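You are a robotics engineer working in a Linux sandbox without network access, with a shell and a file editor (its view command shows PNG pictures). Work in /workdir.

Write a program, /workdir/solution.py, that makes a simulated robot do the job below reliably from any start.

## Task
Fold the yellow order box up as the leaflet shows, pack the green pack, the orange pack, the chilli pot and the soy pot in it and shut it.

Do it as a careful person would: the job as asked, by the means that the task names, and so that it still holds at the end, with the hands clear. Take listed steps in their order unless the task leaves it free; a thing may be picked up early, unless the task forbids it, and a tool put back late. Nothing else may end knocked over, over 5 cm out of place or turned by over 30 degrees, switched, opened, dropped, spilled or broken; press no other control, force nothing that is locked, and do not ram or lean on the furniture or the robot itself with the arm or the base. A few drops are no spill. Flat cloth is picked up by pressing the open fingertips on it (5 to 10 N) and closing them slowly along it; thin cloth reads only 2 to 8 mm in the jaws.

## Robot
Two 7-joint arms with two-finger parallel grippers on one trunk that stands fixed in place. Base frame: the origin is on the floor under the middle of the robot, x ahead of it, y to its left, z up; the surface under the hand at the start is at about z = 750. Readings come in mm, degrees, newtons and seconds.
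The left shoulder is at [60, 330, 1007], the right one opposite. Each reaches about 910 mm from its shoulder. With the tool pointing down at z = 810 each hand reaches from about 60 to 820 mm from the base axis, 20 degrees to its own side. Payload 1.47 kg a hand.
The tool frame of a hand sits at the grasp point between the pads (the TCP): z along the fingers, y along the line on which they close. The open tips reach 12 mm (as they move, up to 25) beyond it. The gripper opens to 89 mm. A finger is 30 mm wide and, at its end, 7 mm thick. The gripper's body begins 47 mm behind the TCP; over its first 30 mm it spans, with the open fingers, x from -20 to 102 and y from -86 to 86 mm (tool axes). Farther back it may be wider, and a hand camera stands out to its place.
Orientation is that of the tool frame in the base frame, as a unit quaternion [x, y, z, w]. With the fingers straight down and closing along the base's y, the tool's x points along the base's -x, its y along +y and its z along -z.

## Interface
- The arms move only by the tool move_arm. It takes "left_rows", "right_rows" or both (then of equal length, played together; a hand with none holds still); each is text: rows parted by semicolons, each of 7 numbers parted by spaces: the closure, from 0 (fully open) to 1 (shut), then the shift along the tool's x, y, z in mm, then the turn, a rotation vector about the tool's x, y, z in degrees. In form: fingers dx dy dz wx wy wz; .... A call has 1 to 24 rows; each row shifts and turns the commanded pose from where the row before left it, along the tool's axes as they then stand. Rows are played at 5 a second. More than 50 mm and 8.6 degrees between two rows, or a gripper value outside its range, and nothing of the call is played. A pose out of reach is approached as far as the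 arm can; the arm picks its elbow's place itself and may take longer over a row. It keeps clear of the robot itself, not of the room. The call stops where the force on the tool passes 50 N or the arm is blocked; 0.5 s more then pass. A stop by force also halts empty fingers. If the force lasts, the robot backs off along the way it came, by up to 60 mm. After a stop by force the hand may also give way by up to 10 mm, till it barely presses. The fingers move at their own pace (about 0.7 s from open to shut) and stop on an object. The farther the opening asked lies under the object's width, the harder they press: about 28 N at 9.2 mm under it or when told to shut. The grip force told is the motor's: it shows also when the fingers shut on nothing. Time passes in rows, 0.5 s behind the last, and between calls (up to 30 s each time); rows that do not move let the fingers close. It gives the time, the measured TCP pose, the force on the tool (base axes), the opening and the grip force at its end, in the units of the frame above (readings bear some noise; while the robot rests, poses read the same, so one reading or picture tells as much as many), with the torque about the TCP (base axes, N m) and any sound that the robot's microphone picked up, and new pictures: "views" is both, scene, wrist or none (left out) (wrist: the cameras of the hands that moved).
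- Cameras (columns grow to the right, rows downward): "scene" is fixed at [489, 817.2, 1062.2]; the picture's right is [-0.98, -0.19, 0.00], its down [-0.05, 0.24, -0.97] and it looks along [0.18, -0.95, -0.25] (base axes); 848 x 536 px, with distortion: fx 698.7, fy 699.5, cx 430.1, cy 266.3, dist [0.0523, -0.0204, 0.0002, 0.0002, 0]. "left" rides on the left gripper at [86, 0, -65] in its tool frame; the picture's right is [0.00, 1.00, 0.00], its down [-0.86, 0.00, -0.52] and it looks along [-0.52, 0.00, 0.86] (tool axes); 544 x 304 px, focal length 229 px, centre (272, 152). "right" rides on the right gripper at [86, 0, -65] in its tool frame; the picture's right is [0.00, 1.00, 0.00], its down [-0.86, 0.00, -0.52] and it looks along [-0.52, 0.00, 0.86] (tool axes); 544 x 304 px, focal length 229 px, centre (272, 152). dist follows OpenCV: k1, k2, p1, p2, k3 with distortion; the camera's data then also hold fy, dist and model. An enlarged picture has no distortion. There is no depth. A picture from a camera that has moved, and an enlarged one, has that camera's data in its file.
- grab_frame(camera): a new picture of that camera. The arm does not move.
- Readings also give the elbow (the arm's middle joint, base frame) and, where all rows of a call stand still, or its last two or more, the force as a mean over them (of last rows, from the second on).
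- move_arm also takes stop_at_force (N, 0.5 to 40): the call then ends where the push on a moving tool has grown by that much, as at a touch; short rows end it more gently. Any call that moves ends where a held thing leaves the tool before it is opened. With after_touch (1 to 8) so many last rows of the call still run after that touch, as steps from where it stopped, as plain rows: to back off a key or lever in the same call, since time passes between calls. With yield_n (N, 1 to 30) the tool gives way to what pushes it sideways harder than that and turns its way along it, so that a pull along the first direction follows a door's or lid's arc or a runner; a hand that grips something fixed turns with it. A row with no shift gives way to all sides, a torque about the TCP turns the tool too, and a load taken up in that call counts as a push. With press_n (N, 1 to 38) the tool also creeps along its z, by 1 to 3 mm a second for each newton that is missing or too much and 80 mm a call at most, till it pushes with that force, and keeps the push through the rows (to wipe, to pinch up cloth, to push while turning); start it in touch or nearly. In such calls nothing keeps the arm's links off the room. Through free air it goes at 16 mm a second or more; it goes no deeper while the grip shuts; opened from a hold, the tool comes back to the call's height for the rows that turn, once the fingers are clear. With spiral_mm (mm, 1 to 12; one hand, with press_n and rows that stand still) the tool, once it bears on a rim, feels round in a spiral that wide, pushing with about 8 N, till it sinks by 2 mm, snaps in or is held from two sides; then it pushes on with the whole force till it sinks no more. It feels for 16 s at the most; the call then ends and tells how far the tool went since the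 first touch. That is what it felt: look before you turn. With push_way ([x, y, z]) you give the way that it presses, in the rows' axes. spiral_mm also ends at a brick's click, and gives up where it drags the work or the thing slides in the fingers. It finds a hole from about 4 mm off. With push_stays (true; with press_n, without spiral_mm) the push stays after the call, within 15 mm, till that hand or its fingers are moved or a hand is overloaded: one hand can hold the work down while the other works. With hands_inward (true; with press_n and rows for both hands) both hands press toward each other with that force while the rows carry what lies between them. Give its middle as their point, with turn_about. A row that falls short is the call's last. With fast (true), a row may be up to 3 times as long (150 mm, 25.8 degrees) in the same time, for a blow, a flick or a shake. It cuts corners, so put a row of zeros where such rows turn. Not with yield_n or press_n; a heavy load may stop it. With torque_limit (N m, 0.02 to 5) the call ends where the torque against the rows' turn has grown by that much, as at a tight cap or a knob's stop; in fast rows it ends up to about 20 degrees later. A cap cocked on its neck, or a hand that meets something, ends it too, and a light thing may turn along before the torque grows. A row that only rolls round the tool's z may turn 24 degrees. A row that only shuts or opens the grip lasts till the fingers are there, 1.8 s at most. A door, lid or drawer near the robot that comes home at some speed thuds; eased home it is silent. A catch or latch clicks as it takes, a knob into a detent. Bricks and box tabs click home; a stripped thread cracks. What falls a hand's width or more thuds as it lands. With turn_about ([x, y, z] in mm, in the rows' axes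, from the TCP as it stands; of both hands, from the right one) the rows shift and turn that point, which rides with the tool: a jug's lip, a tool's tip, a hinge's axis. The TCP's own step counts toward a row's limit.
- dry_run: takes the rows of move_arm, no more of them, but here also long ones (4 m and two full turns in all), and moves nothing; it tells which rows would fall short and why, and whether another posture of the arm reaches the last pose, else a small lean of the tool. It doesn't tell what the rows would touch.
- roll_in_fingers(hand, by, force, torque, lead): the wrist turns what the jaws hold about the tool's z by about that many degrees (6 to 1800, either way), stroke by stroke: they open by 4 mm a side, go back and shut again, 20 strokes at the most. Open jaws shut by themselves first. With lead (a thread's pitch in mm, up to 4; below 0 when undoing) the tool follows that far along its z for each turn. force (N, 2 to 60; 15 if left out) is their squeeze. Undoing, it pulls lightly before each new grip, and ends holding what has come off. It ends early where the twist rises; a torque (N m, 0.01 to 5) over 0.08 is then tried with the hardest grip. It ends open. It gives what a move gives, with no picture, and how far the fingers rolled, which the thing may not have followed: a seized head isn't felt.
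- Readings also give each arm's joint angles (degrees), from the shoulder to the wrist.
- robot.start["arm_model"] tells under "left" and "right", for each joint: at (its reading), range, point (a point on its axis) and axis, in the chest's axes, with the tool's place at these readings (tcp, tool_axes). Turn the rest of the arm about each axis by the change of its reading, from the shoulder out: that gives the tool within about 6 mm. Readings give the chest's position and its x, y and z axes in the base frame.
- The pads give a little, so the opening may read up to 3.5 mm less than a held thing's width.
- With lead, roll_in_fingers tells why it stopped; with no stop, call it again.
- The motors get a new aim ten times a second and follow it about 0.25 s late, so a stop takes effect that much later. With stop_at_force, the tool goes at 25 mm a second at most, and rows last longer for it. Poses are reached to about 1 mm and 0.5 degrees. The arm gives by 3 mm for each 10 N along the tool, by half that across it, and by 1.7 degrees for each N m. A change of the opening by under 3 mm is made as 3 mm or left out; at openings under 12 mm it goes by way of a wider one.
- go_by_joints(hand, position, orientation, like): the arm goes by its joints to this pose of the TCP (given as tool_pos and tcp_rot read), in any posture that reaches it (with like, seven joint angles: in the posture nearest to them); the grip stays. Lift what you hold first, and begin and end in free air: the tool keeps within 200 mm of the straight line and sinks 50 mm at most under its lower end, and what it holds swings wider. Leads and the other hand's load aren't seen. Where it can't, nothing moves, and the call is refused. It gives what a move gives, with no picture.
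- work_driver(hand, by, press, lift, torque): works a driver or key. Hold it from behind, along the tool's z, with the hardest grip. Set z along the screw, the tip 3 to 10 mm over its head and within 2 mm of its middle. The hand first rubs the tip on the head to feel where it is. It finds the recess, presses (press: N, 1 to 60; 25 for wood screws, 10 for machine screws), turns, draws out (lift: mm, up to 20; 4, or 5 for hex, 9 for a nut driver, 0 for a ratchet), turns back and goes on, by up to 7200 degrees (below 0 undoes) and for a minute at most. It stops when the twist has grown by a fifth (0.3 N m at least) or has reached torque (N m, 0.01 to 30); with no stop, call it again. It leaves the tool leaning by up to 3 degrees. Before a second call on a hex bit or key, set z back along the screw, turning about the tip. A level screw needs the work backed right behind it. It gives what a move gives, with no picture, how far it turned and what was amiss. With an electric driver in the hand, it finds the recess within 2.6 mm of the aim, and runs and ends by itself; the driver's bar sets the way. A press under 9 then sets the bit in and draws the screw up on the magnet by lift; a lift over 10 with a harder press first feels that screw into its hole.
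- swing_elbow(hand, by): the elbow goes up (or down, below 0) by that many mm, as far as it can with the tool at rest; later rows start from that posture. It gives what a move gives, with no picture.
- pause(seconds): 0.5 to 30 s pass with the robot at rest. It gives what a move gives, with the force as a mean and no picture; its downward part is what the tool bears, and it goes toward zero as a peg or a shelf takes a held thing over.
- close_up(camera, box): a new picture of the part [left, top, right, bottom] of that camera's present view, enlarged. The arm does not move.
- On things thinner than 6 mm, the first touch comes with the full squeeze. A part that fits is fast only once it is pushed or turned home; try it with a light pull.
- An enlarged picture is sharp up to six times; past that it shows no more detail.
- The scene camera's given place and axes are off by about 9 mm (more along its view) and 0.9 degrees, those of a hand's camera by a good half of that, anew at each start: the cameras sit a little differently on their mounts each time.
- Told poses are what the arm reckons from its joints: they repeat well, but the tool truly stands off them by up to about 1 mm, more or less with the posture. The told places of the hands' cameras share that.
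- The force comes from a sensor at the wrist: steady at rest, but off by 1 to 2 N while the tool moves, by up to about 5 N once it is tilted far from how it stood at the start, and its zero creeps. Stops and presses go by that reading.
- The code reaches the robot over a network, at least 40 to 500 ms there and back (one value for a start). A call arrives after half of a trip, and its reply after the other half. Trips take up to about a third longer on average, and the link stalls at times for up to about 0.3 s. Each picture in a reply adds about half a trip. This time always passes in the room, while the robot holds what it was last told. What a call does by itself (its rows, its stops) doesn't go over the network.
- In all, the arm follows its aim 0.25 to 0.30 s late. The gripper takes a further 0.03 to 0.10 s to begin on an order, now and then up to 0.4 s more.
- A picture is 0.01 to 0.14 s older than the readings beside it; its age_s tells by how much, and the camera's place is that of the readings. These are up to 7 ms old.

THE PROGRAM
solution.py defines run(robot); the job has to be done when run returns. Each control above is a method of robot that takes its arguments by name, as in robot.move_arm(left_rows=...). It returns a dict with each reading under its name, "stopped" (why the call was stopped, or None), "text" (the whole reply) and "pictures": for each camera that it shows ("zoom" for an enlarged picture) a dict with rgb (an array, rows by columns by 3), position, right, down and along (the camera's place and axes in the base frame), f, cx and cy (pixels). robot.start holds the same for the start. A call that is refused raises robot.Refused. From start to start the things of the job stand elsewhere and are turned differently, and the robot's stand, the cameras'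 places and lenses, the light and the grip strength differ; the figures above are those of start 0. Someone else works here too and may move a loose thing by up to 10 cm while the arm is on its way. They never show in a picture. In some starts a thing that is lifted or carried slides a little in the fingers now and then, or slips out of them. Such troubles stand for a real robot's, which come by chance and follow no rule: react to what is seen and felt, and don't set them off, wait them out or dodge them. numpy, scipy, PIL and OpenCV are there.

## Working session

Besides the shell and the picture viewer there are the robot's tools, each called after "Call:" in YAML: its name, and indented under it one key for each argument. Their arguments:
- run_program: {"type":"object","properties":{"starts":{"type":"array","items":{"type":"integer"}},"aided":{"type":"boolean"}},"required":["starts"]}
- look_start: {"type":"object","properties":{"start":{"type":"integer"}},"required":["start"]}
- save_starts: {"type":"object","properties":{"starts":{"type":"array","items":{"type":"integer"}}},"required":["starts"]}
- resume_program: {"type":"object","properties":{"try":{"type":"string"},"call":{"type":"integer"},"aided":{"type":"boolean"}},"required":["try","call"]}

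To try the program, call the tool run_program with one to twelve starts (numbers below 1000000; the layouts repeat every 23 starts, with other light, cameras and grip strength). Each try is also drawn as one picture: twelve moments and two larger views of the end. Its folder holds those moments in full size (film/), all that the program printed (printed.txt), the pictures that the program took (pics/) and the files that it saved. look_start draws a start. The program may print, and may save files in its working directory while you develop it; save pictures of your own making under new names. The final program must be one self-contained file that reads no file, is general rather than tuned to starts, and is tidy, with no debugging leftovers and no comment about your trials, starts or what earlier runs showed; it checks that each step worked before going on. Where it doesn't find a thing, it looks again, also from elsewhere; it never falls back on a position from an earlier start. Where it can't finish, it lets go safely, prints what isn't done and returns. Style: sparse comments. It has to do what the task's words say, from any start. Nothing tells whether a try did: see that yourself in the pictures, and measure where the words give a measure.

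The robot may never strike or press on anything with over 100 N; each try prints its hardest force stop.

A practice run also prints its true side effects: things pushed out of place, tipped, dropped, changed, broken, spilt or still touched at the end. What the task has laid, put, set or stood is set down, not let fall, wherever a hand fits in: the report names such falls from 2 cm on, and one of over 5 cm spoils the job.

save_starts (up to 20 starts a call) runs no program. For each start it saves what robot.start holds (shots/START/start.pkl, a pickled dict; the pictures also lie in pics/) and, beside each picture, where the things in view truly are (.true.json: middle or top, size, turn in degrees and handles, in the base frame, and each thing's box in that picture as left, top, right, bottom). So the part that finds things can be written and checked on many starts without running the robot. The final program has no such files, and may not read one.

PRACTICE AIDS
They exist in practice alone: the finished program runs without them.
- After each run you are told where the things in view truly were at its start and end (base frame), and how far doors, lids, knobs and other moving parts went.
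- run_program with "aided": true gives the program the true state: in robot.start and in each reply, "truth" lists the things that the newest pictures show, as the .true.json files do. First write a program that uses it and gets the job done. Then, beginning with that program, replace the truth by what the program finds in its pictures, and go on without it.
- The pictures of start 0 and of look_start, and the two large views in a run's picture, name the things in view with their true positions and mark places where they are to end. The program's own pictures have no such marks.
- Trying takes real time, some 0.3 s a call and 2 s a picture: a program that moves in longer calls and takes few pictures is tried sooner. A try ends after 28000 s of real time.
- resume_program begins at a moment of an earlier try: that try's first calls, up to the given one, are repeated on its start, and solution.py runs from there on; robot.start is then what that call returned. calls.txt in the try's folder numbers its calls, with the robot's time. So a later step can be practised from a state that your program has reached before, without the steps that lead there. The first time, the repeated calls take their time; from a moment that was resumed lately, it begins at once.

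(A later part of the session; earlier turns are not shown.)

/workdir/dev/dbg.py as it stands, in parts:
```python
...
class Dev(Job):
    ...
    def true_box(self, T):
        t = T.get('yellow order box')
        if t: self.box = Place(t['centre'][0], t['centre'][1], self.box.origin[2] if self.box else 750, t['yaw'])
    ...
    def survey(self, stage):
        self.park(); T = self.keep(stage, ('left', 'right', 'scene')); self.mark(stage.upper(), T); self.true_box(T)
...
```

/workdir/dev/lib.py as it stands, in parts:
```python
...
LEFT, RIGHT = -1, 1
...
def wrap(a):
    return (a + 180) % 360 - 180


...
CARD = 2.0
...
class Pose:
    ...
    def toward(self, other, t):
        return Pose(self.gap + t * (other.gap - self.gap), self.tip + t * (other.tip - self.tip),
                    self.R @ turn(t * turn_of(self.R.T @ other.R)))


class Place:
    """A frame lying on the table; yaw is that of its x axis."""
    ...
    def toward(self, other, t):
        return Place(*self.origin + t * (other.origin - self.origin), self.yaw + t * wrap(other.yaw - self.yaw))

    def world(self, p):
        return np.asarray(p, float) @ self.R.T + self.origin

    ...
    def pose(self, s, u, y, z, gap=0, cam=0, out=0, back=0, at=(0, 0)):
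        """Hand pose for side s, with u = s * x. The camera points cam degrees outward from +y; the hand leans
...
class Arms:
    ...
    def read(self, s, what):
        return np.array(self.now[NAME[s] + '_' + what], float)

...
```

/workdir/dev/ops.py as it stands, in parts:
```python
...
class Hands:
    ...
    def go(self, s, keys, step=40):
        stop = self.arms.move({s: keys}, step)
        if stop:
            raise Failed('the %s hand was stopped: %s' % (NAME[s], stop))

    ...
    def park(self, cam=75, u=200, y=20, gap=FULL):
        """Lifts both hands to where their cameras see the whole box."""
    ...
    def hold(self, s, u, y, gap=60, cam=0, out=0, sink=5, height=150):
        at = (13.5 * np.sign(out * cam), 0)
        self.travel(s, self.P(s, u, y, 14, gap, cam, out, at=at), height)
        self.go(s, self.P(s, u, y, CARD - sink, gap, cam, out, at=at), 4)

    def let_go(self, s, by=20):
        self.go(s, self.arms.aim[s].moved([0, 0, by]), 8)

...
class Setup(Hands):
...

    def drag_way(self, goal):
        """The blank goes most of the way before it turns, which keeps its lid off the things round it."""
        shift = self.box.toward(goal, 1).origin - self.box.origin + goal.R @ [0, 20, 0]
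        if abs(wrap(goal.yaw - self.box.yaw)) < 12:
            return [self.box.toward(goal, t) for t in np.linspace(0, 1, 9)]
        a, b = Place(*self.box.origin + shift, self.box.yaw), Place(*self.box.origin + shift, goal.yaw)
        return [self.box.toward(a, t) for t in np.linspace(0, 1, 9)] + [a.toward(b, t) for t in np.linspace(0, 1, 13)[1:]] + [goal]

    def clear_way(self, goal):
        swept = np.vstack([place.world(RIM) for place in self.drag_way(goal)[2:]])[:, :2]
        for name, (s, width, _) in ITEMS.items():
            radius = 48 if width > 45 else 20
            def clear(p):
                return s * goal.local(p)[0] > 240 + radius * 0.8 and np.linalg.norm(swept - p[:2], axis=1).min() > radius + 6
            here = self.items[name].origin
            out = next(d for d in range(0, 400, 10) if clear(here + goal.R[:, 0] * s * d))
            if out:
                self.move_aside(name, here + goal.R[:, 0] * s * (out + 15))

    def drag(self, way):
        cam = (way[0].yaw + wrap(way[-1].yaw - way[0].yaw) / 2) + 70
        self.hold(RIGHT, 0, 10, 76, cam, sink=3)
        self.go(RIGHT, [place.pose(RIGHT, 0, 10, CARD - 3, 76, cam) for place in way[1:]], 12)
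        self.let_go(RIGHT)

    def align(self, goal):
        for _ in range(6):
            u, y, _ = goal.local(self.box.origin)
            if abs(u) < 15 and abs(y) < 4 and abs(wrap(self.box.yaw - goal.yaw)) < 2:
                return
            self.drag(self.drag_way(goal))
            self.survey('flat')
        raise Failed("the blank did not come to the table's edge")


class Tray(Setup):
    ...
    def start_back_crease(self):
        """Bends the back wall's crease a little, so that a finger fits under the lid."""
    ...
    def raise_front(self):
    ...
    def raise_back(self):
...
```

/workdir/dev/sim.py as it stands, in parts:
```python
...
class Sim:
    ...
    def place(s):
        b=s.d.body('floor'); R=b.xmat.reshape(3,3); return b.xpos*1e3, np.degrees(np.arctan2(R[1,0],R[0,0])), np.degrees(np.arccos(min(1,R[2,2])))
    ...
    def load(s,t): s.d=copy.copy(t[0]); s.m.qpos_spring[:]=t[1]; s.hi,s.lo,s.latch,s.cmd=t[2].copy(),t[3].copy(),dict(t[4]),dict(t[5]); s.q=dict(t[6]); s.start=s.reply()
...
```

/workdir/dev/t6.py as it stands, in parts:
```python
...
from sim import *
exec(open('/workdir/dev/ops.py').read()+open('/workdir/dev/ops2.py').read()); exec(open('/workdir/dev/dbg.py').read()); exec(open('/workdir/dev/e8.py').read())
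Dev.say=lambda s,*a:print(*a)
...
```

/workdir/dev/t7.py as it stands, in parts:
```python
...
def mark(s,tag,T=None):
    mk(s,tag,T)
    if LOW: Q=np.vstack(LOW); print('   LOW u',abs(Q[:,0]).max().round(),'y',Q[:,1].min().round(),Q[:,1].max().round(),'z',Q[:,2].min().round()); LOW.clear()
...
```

```bash
cd /workdir && cat dev/job.py dev/dbg.py && cat mk lg from
```

```text
class Job(Closing):
    def work(self):
        self.first_look()
        self.feel_table()
        self.calibrate()
        self.edge = self.feel_edge()
        self.mark('edge %s %.1f' % (self.edge.origin.round(1), self.edge.yaw))
        goal = self.choose_place(self.edge)
        self.park()
        self.clear_way(goal)
        self.survey('flat')
        self.align(goal)
        self.fold()
        self.fill()
        self.shut()

    def fold(self):
        self.start_back_crease()
        self.survey('creased')
        self.raise_front()
        self.survey('front')
        self.raise_back()
        self.survey('back')
        if self.box.origin[0] < 450:
            self.slide_back(475 - self.box.origin[0])
            self.survey('back')
        for s in (LEFT, RIGHT):
            self.fold_ears(s)
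        self.survey('ears')
        self.roll_walls()
        self.survey('tray')

    def fill(self):
        self.pack('green pack', -42, 4)
        self.pack('orange pack', 42, 4)
        self.spread()
        self.pack('chilli pot', 0, 28)
        self.pack('soy pot', 0, -19)
        self.gather()
        self.survey('packed')

    def shut(self):
        self.fold_flaps()
        self.survey('flaps')
        self.lower_lid()
        self.press_lid()
        self.survey('shut')


def short(k): return k.replace('yellow order box ', '').replace('left ', 'L').replace('right ', 'R').replace(' wall', '').replace(' flap', '').replace('lid wing', 'wing').replace('front ear', 'fe').replace('back ear', 'be').replace('wall ', '')
class Count:
    def __init__(s, r, n): s.r, s.n, s.start = r, n, r.start
    def __getattr__(s, k):
        f = getattr(s.r, k)
        if k == 'Refused': return f
        def g(**a):
            r = f(**a); s.n += 1
            snd = [l for l in r.get('text', '').split('\n') if any(w in l.lower() for w in ('click', 'sound', 'thud', 'heard'))]
            if snd: print('SOUND', s.n, snd, [k for k in r if 'left' not in k and 'right' not in k] if not hasattr(Dev, 'k') else '', file=Dev.log, flush=True); Dev.k = 1
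            if r.get('stopped'): print('STOP', s.n, r['stopped'][:110], file=Dev.log or sys.stdout, flush=True)
            return r
        return g
import sys, pickle, base64
STATE = None
class Dev(Job):
    log = None; cams = ('scene',); ang = {}; shots = None; verbose = True
    def __init__(self, robot):
        st = pickle.loads(base64.b64decode(STATE)) if STATE else None
        self.fake = type(robot).__name__ == 'Sim'
        if not self.fake: robot = Count(robot, st['n'] if st else 0)
        super().__init__(robot)
        if st:
            self.arms.aim = {h: Pose(*v) for h, v in st['aim'].items()}; self.box = Place(*st['box']); Dev.ang = st['ang']
            self.items = {k: Place(*v) for k, v in st['items'].items()}
        self.T0 = {t['name']: t for t in robot.start['truth']}; self.nshot = 0; self.elbow = {h: [] for h in NAME}
    def say(self, *a):
        if self.fake: return print(*a)
        if self.log is None: Dev.log = open('log.txt', 'w')
        print(*a, file=self.log, flush=True)
    def truth(self, cams=None):
        T = {}; self.pics = {}
        for cam in cams or self.cams:
            r = self.arms.robot.grab_frame(camera=cam); self.pics.update(r['pictures'])
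            for t in r['truth']: T[t['name']] = t
        self.T0.update(T)
        return T
    def keep(self, tag, cams):
        T = self.truth(cams); self.nshot += 1
        if not self.fake:
            pics = {c: {**p, 'rgb': cv2.imencode('.png', p['rgb'])[1]} for c, p in self.pics.items()}
            pickle.dump(dict(tag=tag, pics=pics, T=T, T0=self.T0, box=(*self.box.origin, self.box.yaw), open={h: self.arms.aim[h].gap for h in NAME}), open('shot%02d.pkl' % self.nshot, 'wb'))
        return T
    def true_box(self, T):
        t = T.get('yellow order box')
        if t: self.box = Place(t['centre'][0], t['centre'][1], self.box.origin[2] if self.box else 750, t['yaw'])
    def first_look(self):
        self.true_box(self.T0); self.park()
    def calibrate(self):
        self.park(-165, 130, -80, 0); self.keep('A', ('left', 'right', 'scene')); self.survey('flat')
        self.items = {k: Place(*self.T0[k]['centre'][:2], self.box.origin[2], self.T0[k]['yaw']) for k in ITEMS}
    def survey(self, stage):
        self.park(); T = self.keep(stage, ('left', 'right', 'scene')); self.mark(stage.upper(), T); self.true_box(T)
    def find_item(self, name):
        T = self.keep(name, (NAME[ITEMS[name][0]],))
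        if name not in T: T = self.truth(('scene', 'left', 'right'))
        t = T.get(name, self.T0[name]); self.items[name] = Place(*t['centre'][:2], self.box.origin[2], t['yaw'])
    def go(self, s, *a):
        super().go(s, *a)
        if not self.fake: self.elbow[s].append(self.arms.read(s, 'elbow'))
    def mark(self, tag, T=None):
        R = self.arms.robot; T = T or self.truth(); t = T.get('yellow order box')
        A = {short(k): round(v['now']) for k, v in T.items() if 'now' in v}
        ch = ' '.join(f'{k}={v}' for k, v in A.items() if abs(v - self.ang.get(k, 0)) > 1); Dev.ang = {**self.ang, **{k: v for k, v in A.items() if abs(v - self.ang.get(k, 0)) > 1}}
        s = f"{tag}: {ch} | " + (f"box {np.round(self.box.local(t['centre']) - [0, 0, 1]).astype(int)} {wrap(t['yaw'] - self.box.yaw):.0f} tilt {t['tilt']:.0f}" if t else '')
        for h in NAME:
            F = self.box.R.T @ self.arms.read(h, 'force')
            if np.linalg.norm(F) > 1.5: s += f" {NAME[h][0]}F{np.round(F).astype(int)}"
        if type(R).__name__ == 'Sim':
            T = {}
            for (a, b), v in R.touch.items():
                k = short(a).replace('tipa', 'tip').replace('tipb', 'tip').replace('thicka', 'tip').replace('thickb', 'tip') + '/' + short(b); T[k] = max(T.get(k, 0), v)
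            old = getattr(self, 'T', {}); self.T = T; R.touch = {}
            s += ' | ' + ', '.join(f'{k} {v:.0f}' for k, v in T.items() if v > 1.8 * old.get(k, 0) + .05 and (k[:2] in ('L ', 'R ') or v > 4))
            for h, Q in R.qs.items():
                if Q:
                    Q = np.array(Q); r = lambda i: f'{Q[:, i].min():.0f}..{Q[:, i].max():.0f}'
                    if Q[:, 5].min() < 22 or abs(Q[:, 4]).max() > 115 or abs(Q[:, 6]).max() > 135: s += f' [{NAME[h][0]} J5 {r(4)} J6 {r(5)} J7 {r(6)}]'
                R.qs[h] = []
            print(s)
            if t['centre'][2] < 700: raise Failed('fell')
            if self.shots is not None:
                im = R.render(self.box.world(self.eye), self.box.world(self.focus), self.zoom); cv2.putText(im, tag, (4, 14), 0, .5, (0, 0, 0)); self.shots.append(im)
        else:
            err = [np.linalg.norm(self.arms.measured(h, self.arms.aim[h].gap).tcp - self.arms.aim[h].tcp) for h in NAME]
            st = dict(n=R.n, aim={h: (p.gap, p.tip, p.R) for h, p in self.arms.aim.items()}, box=(*self.box.origin, self.box.yaw), ang=Dev.ang, items={k: (*p.origin, p.yaw) for k, p in self.items.items()})
            open('states.txt', 'a').write(f"{R.n} {base64.b64encode(pickle.dumps(st)).decode()}\n")
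            E = {h: np.array(v + [self.arms.read(h, 'elbow')]) for h, v in self.elbow.items()}; self.elbow = {h: [] for h in NAME}
            if tag == 'PACKED': s += ' ' + str({k[0]: self.box.local(T[k]['centre']).round().astype(int).tolist() for k in ITEMS if k in T})
            self.say(R.n, s, '| err', np.round(err).astype(int), 'J', *['%d,%d,%d,%d' % tuple(self.arms.read(h, 'joint angles')[[2, 4, 5, 6]]) for h in NAME], 'Ry %d z %d %d' % (E[1][:, 1].min(), E[-1][:, 2].min(), E[1][:, 2].min()), 't', round(self.arms.now['clock']))
    eye, focus, zoom = (-330, -420, 420), (0, 20, 60), 520


def run(robot):
    J = Dev(robot)
    try: MAIN(J)
    except Failed as e: J.mark('FAILED ' + str(e))
MAIN = Job.work
#!/bin/bash
cd /workdir; cat "$@" > solution.py; python3 -c "import ast;ast.parse(open('solution.py').read())"
#!/bin/bash
cd /workdir; for d in $(ls -d runs/* | tail -${1:-1}); do echo "== $d calls $(wc -l < $d/calls.txt)"; cat $d/log.txt; done
#!/bin/bash
# ./from RUNNUMBER CALL  -> dev/state.py
cd /workdir; d=$(ls -d runs/$1_*); echo "STATE = '$(grep "^$2 " $d/states.txt | tail -1 | cut -d' ' -f2)'" > dev/state.py; echo $d $(wc -c < dev/state.py)
```

```bash
cd /workdir && cat dev/sim.py && cat dev/t7.py && cat dev/kin.py
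```

```text
# rough local replica of the box and two floating grippers, for checking geometry
import sys; sys.path.insert(0,'/workdir/dev')
import mujoco, copy
from lib import *
from PIL import Image
import kin
def nm(k): return k if isinstance(k,str) else NAME[k[1]]+' '+k[0]
def V(a): return ' '.join('%.6f'%v for v in np.ravel(a))
class Sim:
    class Refused(Exception): pass
    def __init__(s, x=460, y=0, yaw=-90, edge=387, keep=.55, m0=.13, mu=.9, mucard=.4, items=None):
        s.keep, s.m0 = keep, m0; meshes=[]; s.edge=edge
        def mesh(n,pts): meshes.append(f'<mesh name="{n}" vertex="{V(np.array(pts)/1000)}"/>'); return n
        def body(k):
            par,h,ax,o=PANELS[k]; ph=PANELS[par][1] if par else (0,0); n=nm(k)
            o=np.array(o,float)-h
            if k[0]=='inner': o[:,0]*=54.5/57
            g=f'<geom name="{n}" type="mesh" mesh="{mesh(n,[(a,b,z) for a,b in o for z in (-1,1)])}" density="200" friction="{mucard}" contype="1" conaffinity="1"/>'
            kids=''.join(body(c) for c in PANELS if PANELS[c][0]==k)
            if par is None: return f'<body name="floor" pos="{x/1e3} {y/1e3} .751" euler="0 0 {yaw}"><freejoint/>{g}{kids}</body>'
            return f'<body name="{n}" pos="{V(np.r_[np.subtract(h,ph),0]/1000)}"><joint name="{n}" axis="{ax[0]} {ax[1]} 0" range="-120 178" armature="3e-6" damping="6e-4"/>{g}{kids}</body>'
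        box=body('floor'); hands=''; act=''; eq=''
        def bx(n,c,h,e='0 0 0',f=.5): return f'<geom name="{n}" type="box" pos="{V(np.array(c)/1e3)}" size="{V(np.array(h)/1e3)}" euler="{e}" mass="0.01" friction="{f}" contype="{ct}" conaffinity="{ca}"/>'
        def hull(n,p,f=.5): return f'<geom name="{n}" type="mesh" mesh="{mesh(n,p)}" mass="0.01" friction="{f}" contype="{ct}" conaffinity="{ca}"/>'
        for h,(ct,ca) in zip('LR',((2,5),(4,3))):
            fs=''
            for k,q in (('a',1),('b',-1)):
                pl=[(a*xx,q*yy,zz) for a in (1,-1) for xx,zz in ((15.5,-47),(15.5,-3),(14.6,-.9),(12.5,0)) for yy in (0,6.5)]
                fs+=f'<body name="{h}{k}"><inertial pos="0 0 0" mass=".1" diaginertia="1e-4 1e-4 1e-4"/><joint name="{h}{k}y" type="slide" axis="0 {q} 0" damping="80" armature="1"/><joint name="{h}{k}z" type="slide" axis="0 0 1" stiffness="50000" damping="300" armature="1"/>'+hull(f'{h} tip{k}',pl,mu)+bx(f'{h} thick{k}',(0,q*9.7,-28),(9,3.3,15),f=mu)+hull(f'{h} knuckle{k}',[(xx,q*yy,zz) for xx in (-14,14) for yy,zz in ((4,-41),(16,-41),(16,-52),(4,-73))])+hull(f'{h} link{k}',[(xx,q*yy,zz) for xx in (-7,7) for yy,zz in ((16,-43),(50,-64),(48,-80),(10,-75))])+'</body>'
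                act+=f'<position name="{h}{k}" joint="{h}{k}y" kp="6000" forcerange="-28 28"/>'
            eq+=f'<joint joint1="{h}ay" joint2="{h}by"/>'
            hands+=f'<body name="{h}"><inertial pos="0 0 0" mass="3" diaginertia=".01 .01 .01"/>'+''.join(f'<joint name="{h}{i}" type="slide" axis="{V(np.eye(3)[i])}" stiffness="{k}" damping="250"/>' for i,k in enumerate((6600,6600,3300)))+f'<joint name="{h}r" type="ball" stiffness="34" damping="1.2"/>'
            hands+=hull(f'{h} body',[(a*xx,b*yy,zz) for a in (1,-1) for b in (1,-1) for xx,yy,zz in ((24,50,-48),(27,52,-60),(38,46,-150),(38,38,-250))])+bx(f'{h} box',(-45,0,-104),(12,18,21))+bx(f'{h} cam',(96,0,-82),(14,16,14),'0 -31 0')+bx(f'{h} strut',(62,0,-108),(32,6,5),'0 -33 0')+fs+'</body>'
        its=''
        for n,(ix,iy,iyaw) in (items or {}).items():
            g='type="box" size=".025 .042 .0145" mass=".08"' if 'pack' in n else 'type="cylinder" size=".02 .0145" mass=".025"'
            its+=f'<body name="{n}" pos="{ix/1e3} {iy/1e3} .7645" euler="0 0 {iyaw}"><freejoint/><geom name="{n}" {g} friction=".4"/></body>'
        s.items=list(items or {})
        xml=f'''<mujoco><option timestep="0.001" integrator="implicitfast" cone="elliptic" impratio="20" noslip_iterations="2"/><default><geom solref="0.003 1" solimp="0.98 0.999 0.0005"/></default><asset>{''.join(meshes)}</asset><worldbody>
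<geom name="table" type="box" pos="{edge/1e3+.35} 0 .73" size=".35 .6 .02" friction=".33" priority="1"/><geom name="stand" type="box" pos="0 0 .7" size=".18 .4 .04"/>{box}{hands.replace('<body ','<body gravcomp="1" ')}{its}</worldbody><actuator>{act}</actuator><equality>{eq}</equality></mujoco>'''
        s.m=m=mujoco.MjModel.from_xml_string(xml); s.d=d=mujoco.MjData(m)
        s.keys=[k for k in PANELS if k!='floor']; s.j=np.array([m.joint(nm(k)).id for k in s.keys]); s.qa=m.jnt_qposadr[s.j]
        s.len=np.array([{'front':194,'back':192,'lid':181,'tuck':172}[k] if isinstance(k,str) else {'front ear':53,'back ear':53,'wing':108,'outer':120,'top':114,'inner':113}[k[0]] for k in s.keys])/194
        s.hi=np.zeros(len(s.keys)); s.lo=s.hi.copy(); s.latch={LEFT:False,RIGHT:False}
        s.cmd={h:Pose(FULL,[400,-h*200,1030],Place(0,0,0,-90).pose(h,0,0,0).R) for h in NAME}
        for h in NAME: s.set(h,s.cmd[h].tcp,s.cmd[h].R,FULL,True)
        s.q={h:kin.track(NAME[h],[45,0,-25,125,0,60,20],s.cmd[h].tcp,s.cmd[h].R,it=30) for h in NAME}; s.qs={h:[] for h in NAME}
        s.touch={}; s.frames=[]; s.creases(); mujoco.mj_step(m,d,50); s.start=s.reply()
    def set(s,h,p,R,gap,now=False):
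        m,d,H=s.m,s.d,NAME[h][0].upper(); a=m.joint(H+'0').qposadr[0]
        v=np.r_[p/1e3,Rot.from_matrix(R).as_quat(scalar_first=True)]; m.qpos_spring[a:a+7]=v
        if now: d.qpos[a:a+7]=v
        for k in 'ab':
            d.actuator(H+k).ctrl=gap/2e3 if gap>.5 else -.005; b=m.joint(H+k+'y').qposadr[0]
            if now: d.qpos[b]=gap/2e3
            m.qpos_spring[b+1]=reach(d.qpos[b]*2e3)/1e3
            if now: d.qpos[b+1]=m.qpos_spring[b+1]
    def creases(s):
        q=np.degrees(s.d.qpos[s.qa]); s.hi=np.maximum(s.hi,q); s.lo=np.minimum(s.lo,q)
        f=lambda a:np.maximum(s.keep*a-3,.1*a)
        rest=f(s.hi)-f(-s.lo); a=np.maximum(np.maximum(s.hi,-s.lo),2)
        k=s.m0*s.len*np.tanh(a/14)/np.radians(a-f(a))
        for h in NAME:
            i=[s.keys.index((n,h)) for n in ('outer','top','inner')]
            if abs(q[i[0]]-90)<7 and abs(q[i[1]]+q[i[2]]-180)<5: s.latch[h]=True
            if s.latch[h]: rest[i]=90; k[i]=3
        s.m.jnt_stiffness[s.j]=k; s.m.qpos_spring[s.qa]=np.radians(rest)
    def angles(s): return {nm(k):round(float(np.degrees(s.d.qpos[a])),1) for k,a in zip(s.keys,s.qa)}
    def place(s):
        b=s.d.body('floor'); R=b.xmat.reshape(3,3); return b.xpos*1e3, np.degrees(np.arctan2(R[1,0],R[0,0])), np.degrees(np.arccos(min(1,R[2,2])))
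    def force(s,h):
        a=s.m.joint(NAME[h][0].upper()+'0'); return -(s.d.qfrc_passive[a.dofadr[0]:a.dofadr[0]+3]-s.d.qfrc_gravcomp[a.dofadr[0]:a.dofadr[0]+3])
    def reply(s,stopped=None):
        r={'stopped':stopped,'clock':round(s.d.time,1),'text':'','pictures':{}}
        for h,n in NAME.items():
            H=n[0].upper(); b=s.d.body(H)
            r.update({n+'_tool_pos':b.xpos*1e3,n+'_tcp_rot':b.xquat[[1,2,3,0]].copy(),n+'_force':s.force(h),n+'_opening':max(0,float(s.d.joint(H+'ay').qpos[0]*2e3)),n+'_finger_force':abs(float(s.d.actuator(H+'a').force[0])),n+'_wrist_torque':np.zeros(3),n+'_joint angles':s.q[h].copy()})
        c,yaw,tilt=s.place(); n=sum(s.latch.values()); r['heard']='click' if n>getattr(s,'nl',0) else None; s.nl=n
        r['truth']=[{'name':'yellow order box','centre':list(c),'yaw':yaw,'tilt':tilt}]+[{'name':k,'now':v} for k,v in s.angles().items()]
        for n in s.items:
            b=s.d.body(n); R=b.xmat.reshape(3,3); r['truth'].append({'name':n,'centre':list(b.xpos*1e3),'yaw':np.degrees(np.arctan2(R[1,0],R[0,0]))})
        return r
    def tick(s):
        s.creases(); mujoco.mj_step(s.m,s.d,20); f=np.zeros(6); tot={}
        for i,g in enumerate(s.d.contact.geom):
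            a,b=sorted((s.m.geom(g[0]).name,s.m.geom(g[1]).name))
            if a[0] in 'LR' or 'table' not in (a,b):
                mujoco.mj_contactForce(s.m,s.d,i,f); tot[a,b]=tot.get((a,b),0)+f[0]
        for k,v in tot.items(): s.touch[k]=max(s.touch.get(k,0),v)
    def move_arm(s,left_rows=None,right_rows=None,views=None,stop_at_force=None,**kw):
        rows={h:[np.array(r.split(),float) for r in t.split(';')] for h,t in ((LEFT,left_rows),(RIGHT,right_rows)) if t}
        f0={h:s.force(h).copy() for h in rows}; stopped=None
        for i in range(len(next(iter(rows.values())))):
            st={h:(s.cmd[h].tcp,s.cmd[h].R,s.cmd[h].gap) for h in rows}
            n=max(10,int(max(np.linalg.norm(r[i][1:4]) for r in rows.values())*2)) if stop_at_force else 10
            for h,r in rows.items(): assert np.linalg.norm(r[i][1:4])<=50 and (np.linalg.norm(r[i][4:])<=8.6 or np.abs(r[i][4:6]).max()<.01)
            for k in range(1,n+1):
                for h,r in rows.items():
                    p,R,g=st[h]; r=r[i]; t=k/n; g2=g+t*((1-r[0])*FULL-g); R2=R@turn(r[4:]*t); p2=p+R@r[1:4]*t
                    s.cmd[h]=Pose(g2,p2+R2[:,2]*reach(g2),R2); s.set(h,p2,R2,g2)
                    if k%3==1 or k==n: s.q[h]=kin.track(NAME[h],s.q[h],p2,R2,it=3); s.qs[h].append(s.q[h])
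                s.tick()
                if any(np.linalg.norm(s.force(h))>50 for h in rows): stopped='force'
                if stop_at_force and any(np.linalg.norm(s.force(h)-f0[h])>stop_at_force+.5 for h in rows) and (i or k>3): stopped='the force on the tool changed by as much as was asked'
                if stopped: break
            if stopped: break
        if stopped:
            for h in rows:
                b=s.d.body(NAME[h][0].upper()); c=s.cmd[h]; s.cmd[h]=Pose(c.gap,b.xpos*1e3+c.R[:,2]*reach(c.gap),c.R)
        return s.pause(.5,stopped)
    def pause(s,seconds,stopped=None):
        for _ in range(int(seconds*50)):
            for h,c in s.cmd.items(): s.set(h,c.tcp,c.R,c.gap)
            s.tick()
        return s.reply(stopped)
    def grab_frame(s,camera): return s.reply()
    def go_by_joints(s,hand,position,orientation,like):
        h=LEFT if hand=='left' else RIGHT; s.q[h]=kin.track(hand,like,s.cmd[h].tcp,s.cmd[h].R,it=30); return s.reply()
    def save(s): return (copy.copy(s.d),s.m.qpos_spring.copy(),s.hi.copy(),s.lo.copy(),dict(s.latch),dict(s.cmd),dict(s.q))
    def load(s,t): s.d=copy.copy(t[0]); s.m.qpos_spring[:]=t[1]; s.hi,s.lo,s.latch,s.cmd=t[2].copy(),t[3].copy(),dict(t[4]),dict(t[5]); s.q=dict(t[6]); s.start=s.reply()
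    def render(s,eye,look,f=520,w=360,h=270):
        eye=np.array(eye)/1e3; a=np.array(look)/1e3-eye; a/=np.linalg.norm(a); r=np.cross(a,[0,0,1]); r/=np.linalg.norm(r); dn=np.cross(a,r)
        u,v=np.meshgrid((np.arange(w)-w/2)/f,(np.arange(h)-h/2)/f); D=(a+u[...,None]*r+v[...,None]*dn).reshape(-1,3); D/=np.linalg.norm(D,axis=1)[:,None]
        gid=np.zeros(w*h,np.int32); dist=np.zeros(w*h); nor=np.zeros(w*h*3)
        nor=nor.reshape(-1,3); m,d=s.m,s.d
        for i in range(w*h): mujoco.mj_ray(m,d,eye,D[i],None,1,-1,gid[i:i+1],nor[i])
        col=np.array([(90,120,220) if n[0]=='L' else (220,100,100) if n[0]=='R' else (170,170,170) if n in('table','stand') else (60,180,80) if n in s.items else (250,200,50) for n in (s.m.geom(i).name for i in range(s.m.ngeom))]+[(255,255,255)])
        im=col[gid]*(.55+.45*np.abs(nor.reshape(-1,3)@[-.45,.3,.84]))[:,None]; im=im.reshape(h,w,3); G=gid.reshape(h,w)
        im[1:,1:][(G[1:,1:]!=G[:-1,1:])|(G[1:,1:]!=G[1:,:-1])]*=.4
        return im.astype(np.uint8)
def sheet(frames,path,n=4):
    frames=list(frames); frames+=[frames[0]*0]*(-len(frames)%n)
    Image.fromarray(np.vstack([np.hstack(frames[i:i+n]) for i in range(0,len(frames),n)])).save(path)
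import sys; sys.path.insert(0,'/workdir/dev')
from sim import *
for f in ('ops','job','dbg'): exec(open(f'/workdir/dev/{f}.py').read())
S=Sim(375,-196,-92,edge=255,items={'green pack':(404,162,-102),'orange pack':(409,-417,-61),'chilli pot':(517,186,-85),'soy pot':(545,-458,0)})
J=Dev(S); LOW=[]
rows=Arms.rows
def spy(self,s,poses):
    for p in poses:
        g=p.gap/2; r=reach(p.gap)
        pts=[(a*15,b*(g+7),r) for a in(1,-1) for b in(1,-1)]+[(a*7,b*(g+50),r-64) for a in(1,-1) for b in(1,-1)]+[(a*30,b*52,-55) for a in(1,-1) for b in(1,-1)]+[(94+a*19,b*16,-85+c*19) for a in(1,-1) for b in(1,-1) for c in (1,-1)]+[(a*45,b*45,-250) for a in(1,-1) for b in(1,-1)]
        Q=J.box.local(np.array(pts)@p.R.T+p.tcp); Q=Q[(Q[:,2]<36)&(abs(Q[:,0])>200)]
        if len(Q): LOW.append(Q)
    return rows(self,s,poses)
Arms.rows=spy
mk=Dev.mark
def mark(s,tag,T=None):
    mk(s,tag,T)
    if LOW: Q=np.vstack(LOW); print('   LOW u',abs(Q[:,0]).max().round(),'y',Q[:,1].min().round(),Q[:,1].max().round(),'z',Q[:,2].min().round()); LOW.clear()
Dev.mark=mark
try: J.work()
except Failed as e: print('FAILED',e)
import numpy as np
from scipy.spatial.transform import Rotation as Rot
# xArm7-like chain, modified DH
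AL=np.radians([0,-90,90,90,90,90,-90]); A=[0,0,0,52.5,77.5,0,76]; D=[267,0,293,0,342.5,0,97]
LO=np.array([-175,-116,-175,-3,-175,-95,-175.]); HI=np.array([175,118,175,181,175,178,175.])
SG={'right':np.ones(7),'left':np.array([-1,1,-1,1,-1,1,-1.])}
TOOL=150.
def fk(h,q,all=False):
    q=np.radians(q)*SG[h]; q[3]=np.pi-q[3]
    T=np.eye(4); T[:3,3]=[60,330 if h=='left' else -330,740]; Ts=[]
    for i in range(7):
        ca,sa,c,s=np.cos(AL[i]),np.sin(AL[i]),np.cos(q[i]),np.sin(q[i])
        T=T@np.array([[c,-s,0,A[i]],[s*ca,c*ca,-sa,-sa*D[i]],[s*sa,c*sa,ca,ca*D[i]],[0,0,0,1]]); Ts.append(T)
    p=T[:3,3]+T[:3,2]*TOOL
    return (p,T[:3,:3],Ts) if all else (p,T[:3,:3])
def jac(h,q):
    p,R,Ts=fk(h,q,True); s=SG[h].copy(); s[3]*=-1
    J=np.zeros((6,7))
    for i,T in enumerate(Ts):
        a=T[:3,2]*s[i]; J[:3,i]=np.cross(a,p-T[:3,3])/1000; J[3:,i]=a
    return p,R,J
def track(h,q,p,R,w=np.ones(7),it=8):
    q=np.array(q,float)
    for _ in range(it):
        p0,R0,J=jac(h,q); e=np.r_[(p-p0)/1000,Rot.from_matrix(R@R0.T).as_rotvec()]
        Jw=J*w; q+=np.degrees(w*(Jw.T@np.linalg.solve(Jw@Jw.T+1e-6*np.eye(6),e)))
    return q
```

```bash
cd /workdir && ls runs && ls runs/032* && python3 -c "
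import json,glob
for i in range(23):
    f=glob.glob(f'shots/{i}/pics/*scene.true.json')[0]
    T=json.load(open(f))
    T=T if isinstance(T,list) else T.get('things',T)
    D={}
    for g in glob.glob(f'shots/{i}/pics/*.true.json'):
        T=json.load(open(g)); T=T if isinstance(T,list) else T.get('things',T)
        for t in T: D[t['name']]=t
    s=''
    for k in ('yellow order box','green pack','orange pack','chilli pot','soy pot'):
        t=D.get(k)
        s+=' %s:'%k[:2]+(str([round(v) for v in t['centre'][:2]])+'%d'%t['yaw'] if t else '-')
    print(i,s)
"
```

```text
003_start7
004_start36
005_start36
006_start36
007_start36
008_start36
009_start36
010_start36
011_start36
012_start36
013_start36
014_start36
015_start36
016_start36
017_start36
018_start36
019_start36
020_start36
021_start36
022_start36
023_start36
024_start36
025_start36
026_start36
027_start36
028_start36
029_start36
030_start36
031_start36
032_start36
calls.txt
film
film.png
log.txt
pics
printed.txt
solution.py
states.txt
0  ye:[614, -117]16 gr:[527, 298]-103 or:[521, -351]-71 ch:[666, 297]-119 so:[667, -305]-76
1  ye:[465, -111]-67 gr:[431, 215]-92 or:[447, -406]-82 ch:[585, 243]-112 so:[563, -361]-86
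2  ye:[578, 7]-72 gr:[574, 370]-93 or:[572, -253]-82 ch:[687, 326]-64 so:[707, -308]-113
3  ye:[479, 8]-119 gr:[441, 305]-61 or:[426, -329]-90 ch:[536, 291]-81 so:[560, -303]-79
4  ye:[535, -71]-137 gr:[503, 264]-73 or:[490, -355]-95 ch:[602, 249]-114 so:[634, -379]-113
5  ye:[489, -76]-63 gr:[425, 264]-89 or:[443, -301]-115 ch:[545, 316]-77 so:[591, -357]-58
6  ye:[521, -105]-37 gr:[476, 271]-88 or:[504, -332]-81 ch:[626, 304]-85 so:[627, -317]-81
7  ye:[404, 35]-91 gr:[376, 365]-74 or:[400, -248]-84 ch:[490, 389]-97 so:[499, -221]-116
8  ye:[388, 69]-88 gr:[367, 392]-78 or:[420, -227]-80 ch:[528, 388]-76 so:[509, -259]-109
9  ye:[375, -196]-118 gr:[404, 162]-102 or:[409, -417]-61 ch:[517, 186]-85 so:[545, -458]-103
10  ye:[545, -35]-52 gr:[527, 304]-87 or:[540, -308]-81 ch:[665, 292]-94 so:[690, -356]-83
11  ye:[463, -54]-98 gr:[458, 266]-79 or:[462, -354]-81 ch:[578, 300]-102 so:[580, -314]-89
12  ye:[563, -90]-109 gr:[574, 252]-99 or:[604, -354]-105 ch:[716, 268]-53 so:[704, -352]-103
13  ye:[567, 32]-98 gr:[517, 317]-77 or:[537, -335]-116 ch:[674, 298]-80 so:[646, -359]-61
14  ye:[558, 54]-106 gr:[603, 325]-109 or:[571, -281]-127 ch:[705, 361]-100 so:[708, -264]-94
15  ye:[462, -15]-93 gr:[469, 332]-81 or:[470, -276]-63 ch:[644, 312]-120 so:[597, -294]-87
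16  ye:[590, -25]-124 gr:[600, 264]-64 or:[606, -394]-101 ch:[692, 256]-91 so:[705, -406]-98
17  ye:[446, -88]-54 gr:[423, 210]-98 or:[433, -429]-97 ch:[581, 218]-96 so:[584, -457]-80
18  ye:[574, -153]-88 gr:[541, 204]-86 or:[528, -431]-101 ch:[645, 212]-77 so:[687, -407]-111
19  ye:[620, -182]-89 gr:[575, 209]-76 or:[612, -455]-99 ch:[718, 188]-61 so:[729, -454]-87
20  ye:[457, -72]-111 gr:[479, 317]-115 or:[502, -327]-71 ch:[630, 297]-119 so:[641, -343]-115
21  ye:[439, 115]-92 gr:[419, 393]-101 or:[437, -202]-70 ch:[557, 396]-79 so:[549, -250]-69
22  ye:[463, -1]-111 gr:[452, 323]-84 or:[463, -267]-111 ch:[569, 319]-111 so:[554, -258]-84
```

View /workdir/start0/pics/000_scene.png

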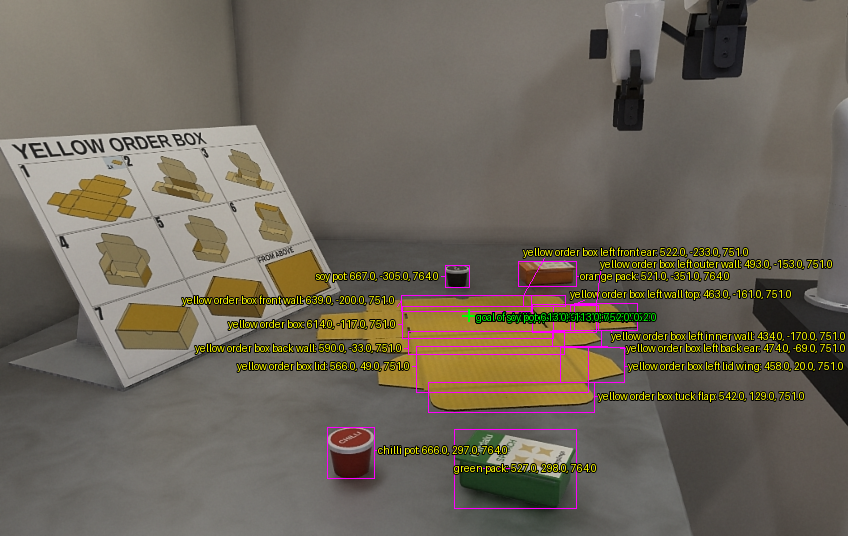

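```bash
cd /workdir && time python3 dev/t7.py 2>&1 | cut -c1-330
```

```text
felt [ 375.  -196.   751.1] [0.  0.  0.3]:  | box [0 0 0] 0 tilt 0 | R tip/floor 3
FLAT:  | box [0 0 1] 0 tilt 0 | 
felt [239.5 150.  740.1] [-0.2 -0.  -0. ]:  | box [0 0 1] 0 tilt 0 | L tip/table 3 [l J5 -11..-2 J6 21..82 J7 52..112]
   LOW u 349.0 y -192.0 -114.0 z -9.0
felt [ 239.5 -125.   740.2] [-0.2 -0.  -0. ]:  | box [0 0 1] 0 tilt 0 |  [l J5 -11..2 J6 21..43 J7 52..71]
   LOW u 348.0 y -171.0 -140.0 z -9.0
edge [255.  150.  749.1] -90.0:  | box [0 0 1] 0 tilt 0 | 
gripped 49.99317349981992 8.97396464110301:  | box [0 0 1] 0 tilt 0 | L tip/green pack 9
   LOW u 407.0 y -6.0 39.0 z 15.0
gripped 50.590324492280885 10.765449570348636:  | box [0 0 1] 0 tilt 0 | R tip/orange pack 11
   LOW u 518.0 y -9.0 78.0 z 15.0
gripped 39.97247520729435 8.908552217456162:  | box [0 0 1] 0 tilt 0 | L tip/chilli pot 9
   LOW u 430.0 y 8.0 154.0 z 15.0
FLAT:  | box [0 0 1] 0 tilt 0 | 
   LOW u 501.0 y 102.0 150.0 z 19.0
FLAT:  | box [-169  -39    1] 0 tilt 0 | R tip/floor 26
   LOW u 223.0 y -62.0 -29.0 z -1.0
lifted: front=4 back=62 | box [ 0 32 54] -0 tilt 63 rF[ 0  3 20] | R tip/back 11, L tip/front 2
CREASED: front=1 back=26 | box [ 0 -1  1] -0 tilt 0 | R tip/floor 5
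front pushed: front=136 Lfe=-3 Rfe=-2 | box [0 2 1] -1 tilt 0 lF[1 0 7] rF[ 0  2 19] | R tip/floor 18, L tip/front 6, Rfe/Router 5, floor/Lfe 11, floor/Rfe 11, Lfe/Louter 5
FRONT: front=72 Lfe=0 Rfe=0 | box [0 2 1] -1 tilt 0 | 
under lid:  | box [0 0 1] 0 tilt 0 rF[ 1  0 17] | R tip/Rinner 9
   LOW u 274.0 y 227.0 287.0 z 25.0
FAILED the left hand was stopped: force
real	0m56.568s
user	0m56.525s
sys	0m0.092s
```

```bash
cd /workdir && cat > dev/t8.py <<'E'
import sys; sys.path.insert(0,'/workdir/dev')
from sim import *
for f in ('ops','job','dbg'): exec(open(f'/workdir/dev/{f}.py').read())
S=Sim(340,-20,-90,edge=255)
J=Dev(S); J.true_box(J.T0); J.park()
try:
    J.start_back_crease(); J.survey('c'); J.raise_front(); J.survey('f'); J.raise_back()
except Failed as e: J.mark('FAILED'+str(e))
E
time python3 dev/t8.py 2>&1 | cut -c1-400
```

```text
lifted: front=4 back=62 | box [ 0 32 53] -0 tilt 63 rF[ 0  3 18] | R tip/back 9, L tip/front 2
C: front=0 back=26 | box [ 0 -1  0] -0 tilt 0 | R tip/floor 3
front pushed: front=136 Lfe=-2 Rfe=-2 | box [0 1 0] -1 tilt 0 lF[1 0 6] rF[ 0  2 16] | R tip/floor 16, L tip/front 5, Rfe/Router 4, Lfe/Louter 4, floor/Lfe 9, floor/Rfe 9
F: front=71 Lfe=0 Rfe=0 | box [-1  1  0] -1 tilt 0 | 
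under lid:  | box [0 0 0] 0 tilt 0 rF[ 0  0 15] | R tip/Rinner 8
FAILEDthe left hand was stopped: force: back=139 lid=7 Lbe=-9 Rbe=-8 | box [  3 -22   0] 6 tilt 0 lF[ 1  1 10] rF[-1  0 15] | R tip/Rinner 23, L tip/tuck 1, Rbe/Router 12, L tip/lid 5, Lbe/Louter 12, floor/Lbe 253, floor/Rbe 260, L tip/back 31
real	0m21.732s
user	0m21.853s
sys	0m0.056s
```

```bash
cd /workdir && python3 - <<'E'
s=open('dev/ops.py').read()
a=s.index("    def drag_way(self, goal):"); b=s.index("    def clear_way(self, goal):")
s=s[:a]+'''    def drag_ways(self, goal):
        """The blank goes most of the way before it turns, which keeps its lid off the things round it."""
        ends = [self.box, Place(*goal.world([0, 15, 0]), self.box.yaw), goal]
        if np.linalg.norm(self.box.origin - goal.origin) < 60:
            del ends[1]
        return [[a.toward(b, t) for t in np.linspace(0, 1, 13)] for a, b in zip(ends, ends[1:])]

'''+s[b:]
s=s.replace("for place in self.drag_way(goal)[2:]])","for way in self.drag_ways(goal) for place in way[2:]])")
a=s.index("    def drag(self, way):"); b=s.index("    def align(self, goal):")
s=s[:a]+'''    def drag(self, way):
        """Two fingertips press the blank along. It only turns with them when they press on a small panel."""
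        spin = wrap(way[-1].yaw - way[0].yaw)
        if abs(spin) < 1.5:
            s, u, cam = RIGHT, 0, way[0].yaw + 70
        else:
            s, u, cam = RIGHT if spin < 0 else LEFT, 127, 90 if abs(spin) > 60 else -90
        self.hold(s, u, 0, 76, cam, sink=3)
        self.go(s, [place.pose(s, u, 0, CARD - 3, 76, cam) for place in way[1:]], 12)
        self.mark('dragged')
        self.let_go(s)

'''+s[b:]
s=s.replace("self.drag(self.drag_way(goal))","self.drag(self.drag_ways(goal)[0])")
s=s.replace("for _ in range(6):\n            u, y, _ = goal","for _ in range(8):\n            u, y, _ = goal")
open('dev/ops.py','w').write(s)
s=open('dev/sim.py').read()
s=s.replace("<equality>{eq}</equality>","<equality>{eq}</equality><contact>{ex}</contact>").replace("        s.items=list(items or {})\n","        s.items=list(items or {}); ex=''.join(f'<exclude body1=\"floor\" body2=\"{a} {b} ear\"/>' for a in ('left','right') for b in ('front','back'))\n")
open('dev/sim.py','w').write(s)
E
cat > dev/t8.py <<'E'
import sys; sys.path.insert(0,'/workdir/dev')
from sim import *
for f in ('ops','job','dbg'): exec(open(f'/workdir/dev/{f}.py').read())
for a in ((614,-117,16,420),(535,-71,-137,380),(375,-196,-118,255),(521,-105,-37,380)):
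    S=Sim(*a[:3],edge=a[3])
    J=Dev(S); J.true_box(J.T0); J.park()
    try: J.align(Place(a[3]+85,-20,750,-90))
    except Failed as e: J.mark('FAILED'+str(e))
    print(J.box.origin,J.box.yaw)
E
time python3 dev/t8.py 2>&1 | cut -c1-400
```

```text
dragged:  | box [-61 113   0] -1 tilt 0 rF[ 1 -3 10] | R tip/floor 22
FLAT:  | box [-61 113   0] -1 tilt 0 | 
dragged:  | box [-28  13   0] -97 tilt 0 rF[ 3 -1 10] | R tip/Router 17
FLAT:  | box [-28  13   0] -97 tilt 0 | 
dragged:  | box [ 2 11  0] -8 tilt 0 rF[ 0  2 10] | 
FLAT:  | box [ 2 11  0] -8 tilt 0 | 
[504.52055433 -19.89528483 750.        ] -89.71029235862817
dragged:  | box [  6 -71   0] -0 tilt 0 rF[ 0  3 10] | R tip/floor 17
FLAT:  | box [  6 -72   0] -0 tilt 0 | 
dragged:  | box [ 14 -16   0] 43 tilt 0 lF[-2  2 10] | L tip/Louter 17
FLAT:  | box [ 14 -16   0] 43 tilt 0 | 
dragged:  | box [-1  4  0] 3 tilt 0 lF[ 0  2 10] | 
FLAT:  | box [-1  4  0] 3 tilt 0 | 
[464.55163936 -19.91586149 750.        ] -90.2935068915495
dragged:  | box [-140  -95    0] -1 tilt 0 rF[ 3  2 10] | R tip/floor 16
FLAT:  | box [-140  -95    0] -1 tilt 0 | 
dragged:  | box [  3 -20   0] 27 tilt 0 lF[-1  2 10] | L tip/Louter 13
FLAT:  | box [  3 -20   0] 27 tilt 0 | 
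dragged:  | box [-1  2  0] 2 tilt 0 lF[ 0  2 10] | 
FLAT:  | box [-1  2  0] 2 tilt 0 | 
[339.6912687  -19.92677772 750.        ] -90.24838364529103
dragged:  | box [-80  41   0] -1 tilt 0 rF[ 3 -1 10] | R tip/floor 20
FLAT:  | box [-80  41   0] -1 tilt 0 | 
dragged:  | box [-20 -10   0] -48 tilt 0 rF[ 2  2 10] | R tip/Router 17
FLAT:  | box [-20 -10   0] -48 tilt 0 | 
dragged:  | box [1 4 0] -4 tilt 0 rF[ 0  2 10] | 
FLAT:  | box [1 5 0] -4 tilt 0 | 
[464.588054   -19.90308352 750.        ] -89.72934803617937
real	1m31.065s
user	1m30.895s
sys	0m0.060s
```

```bash
cd /workdir && ./mk dev/lib.py dev/ops.py dev/job.py dev/dbg.py
```

```text
(no output)
```

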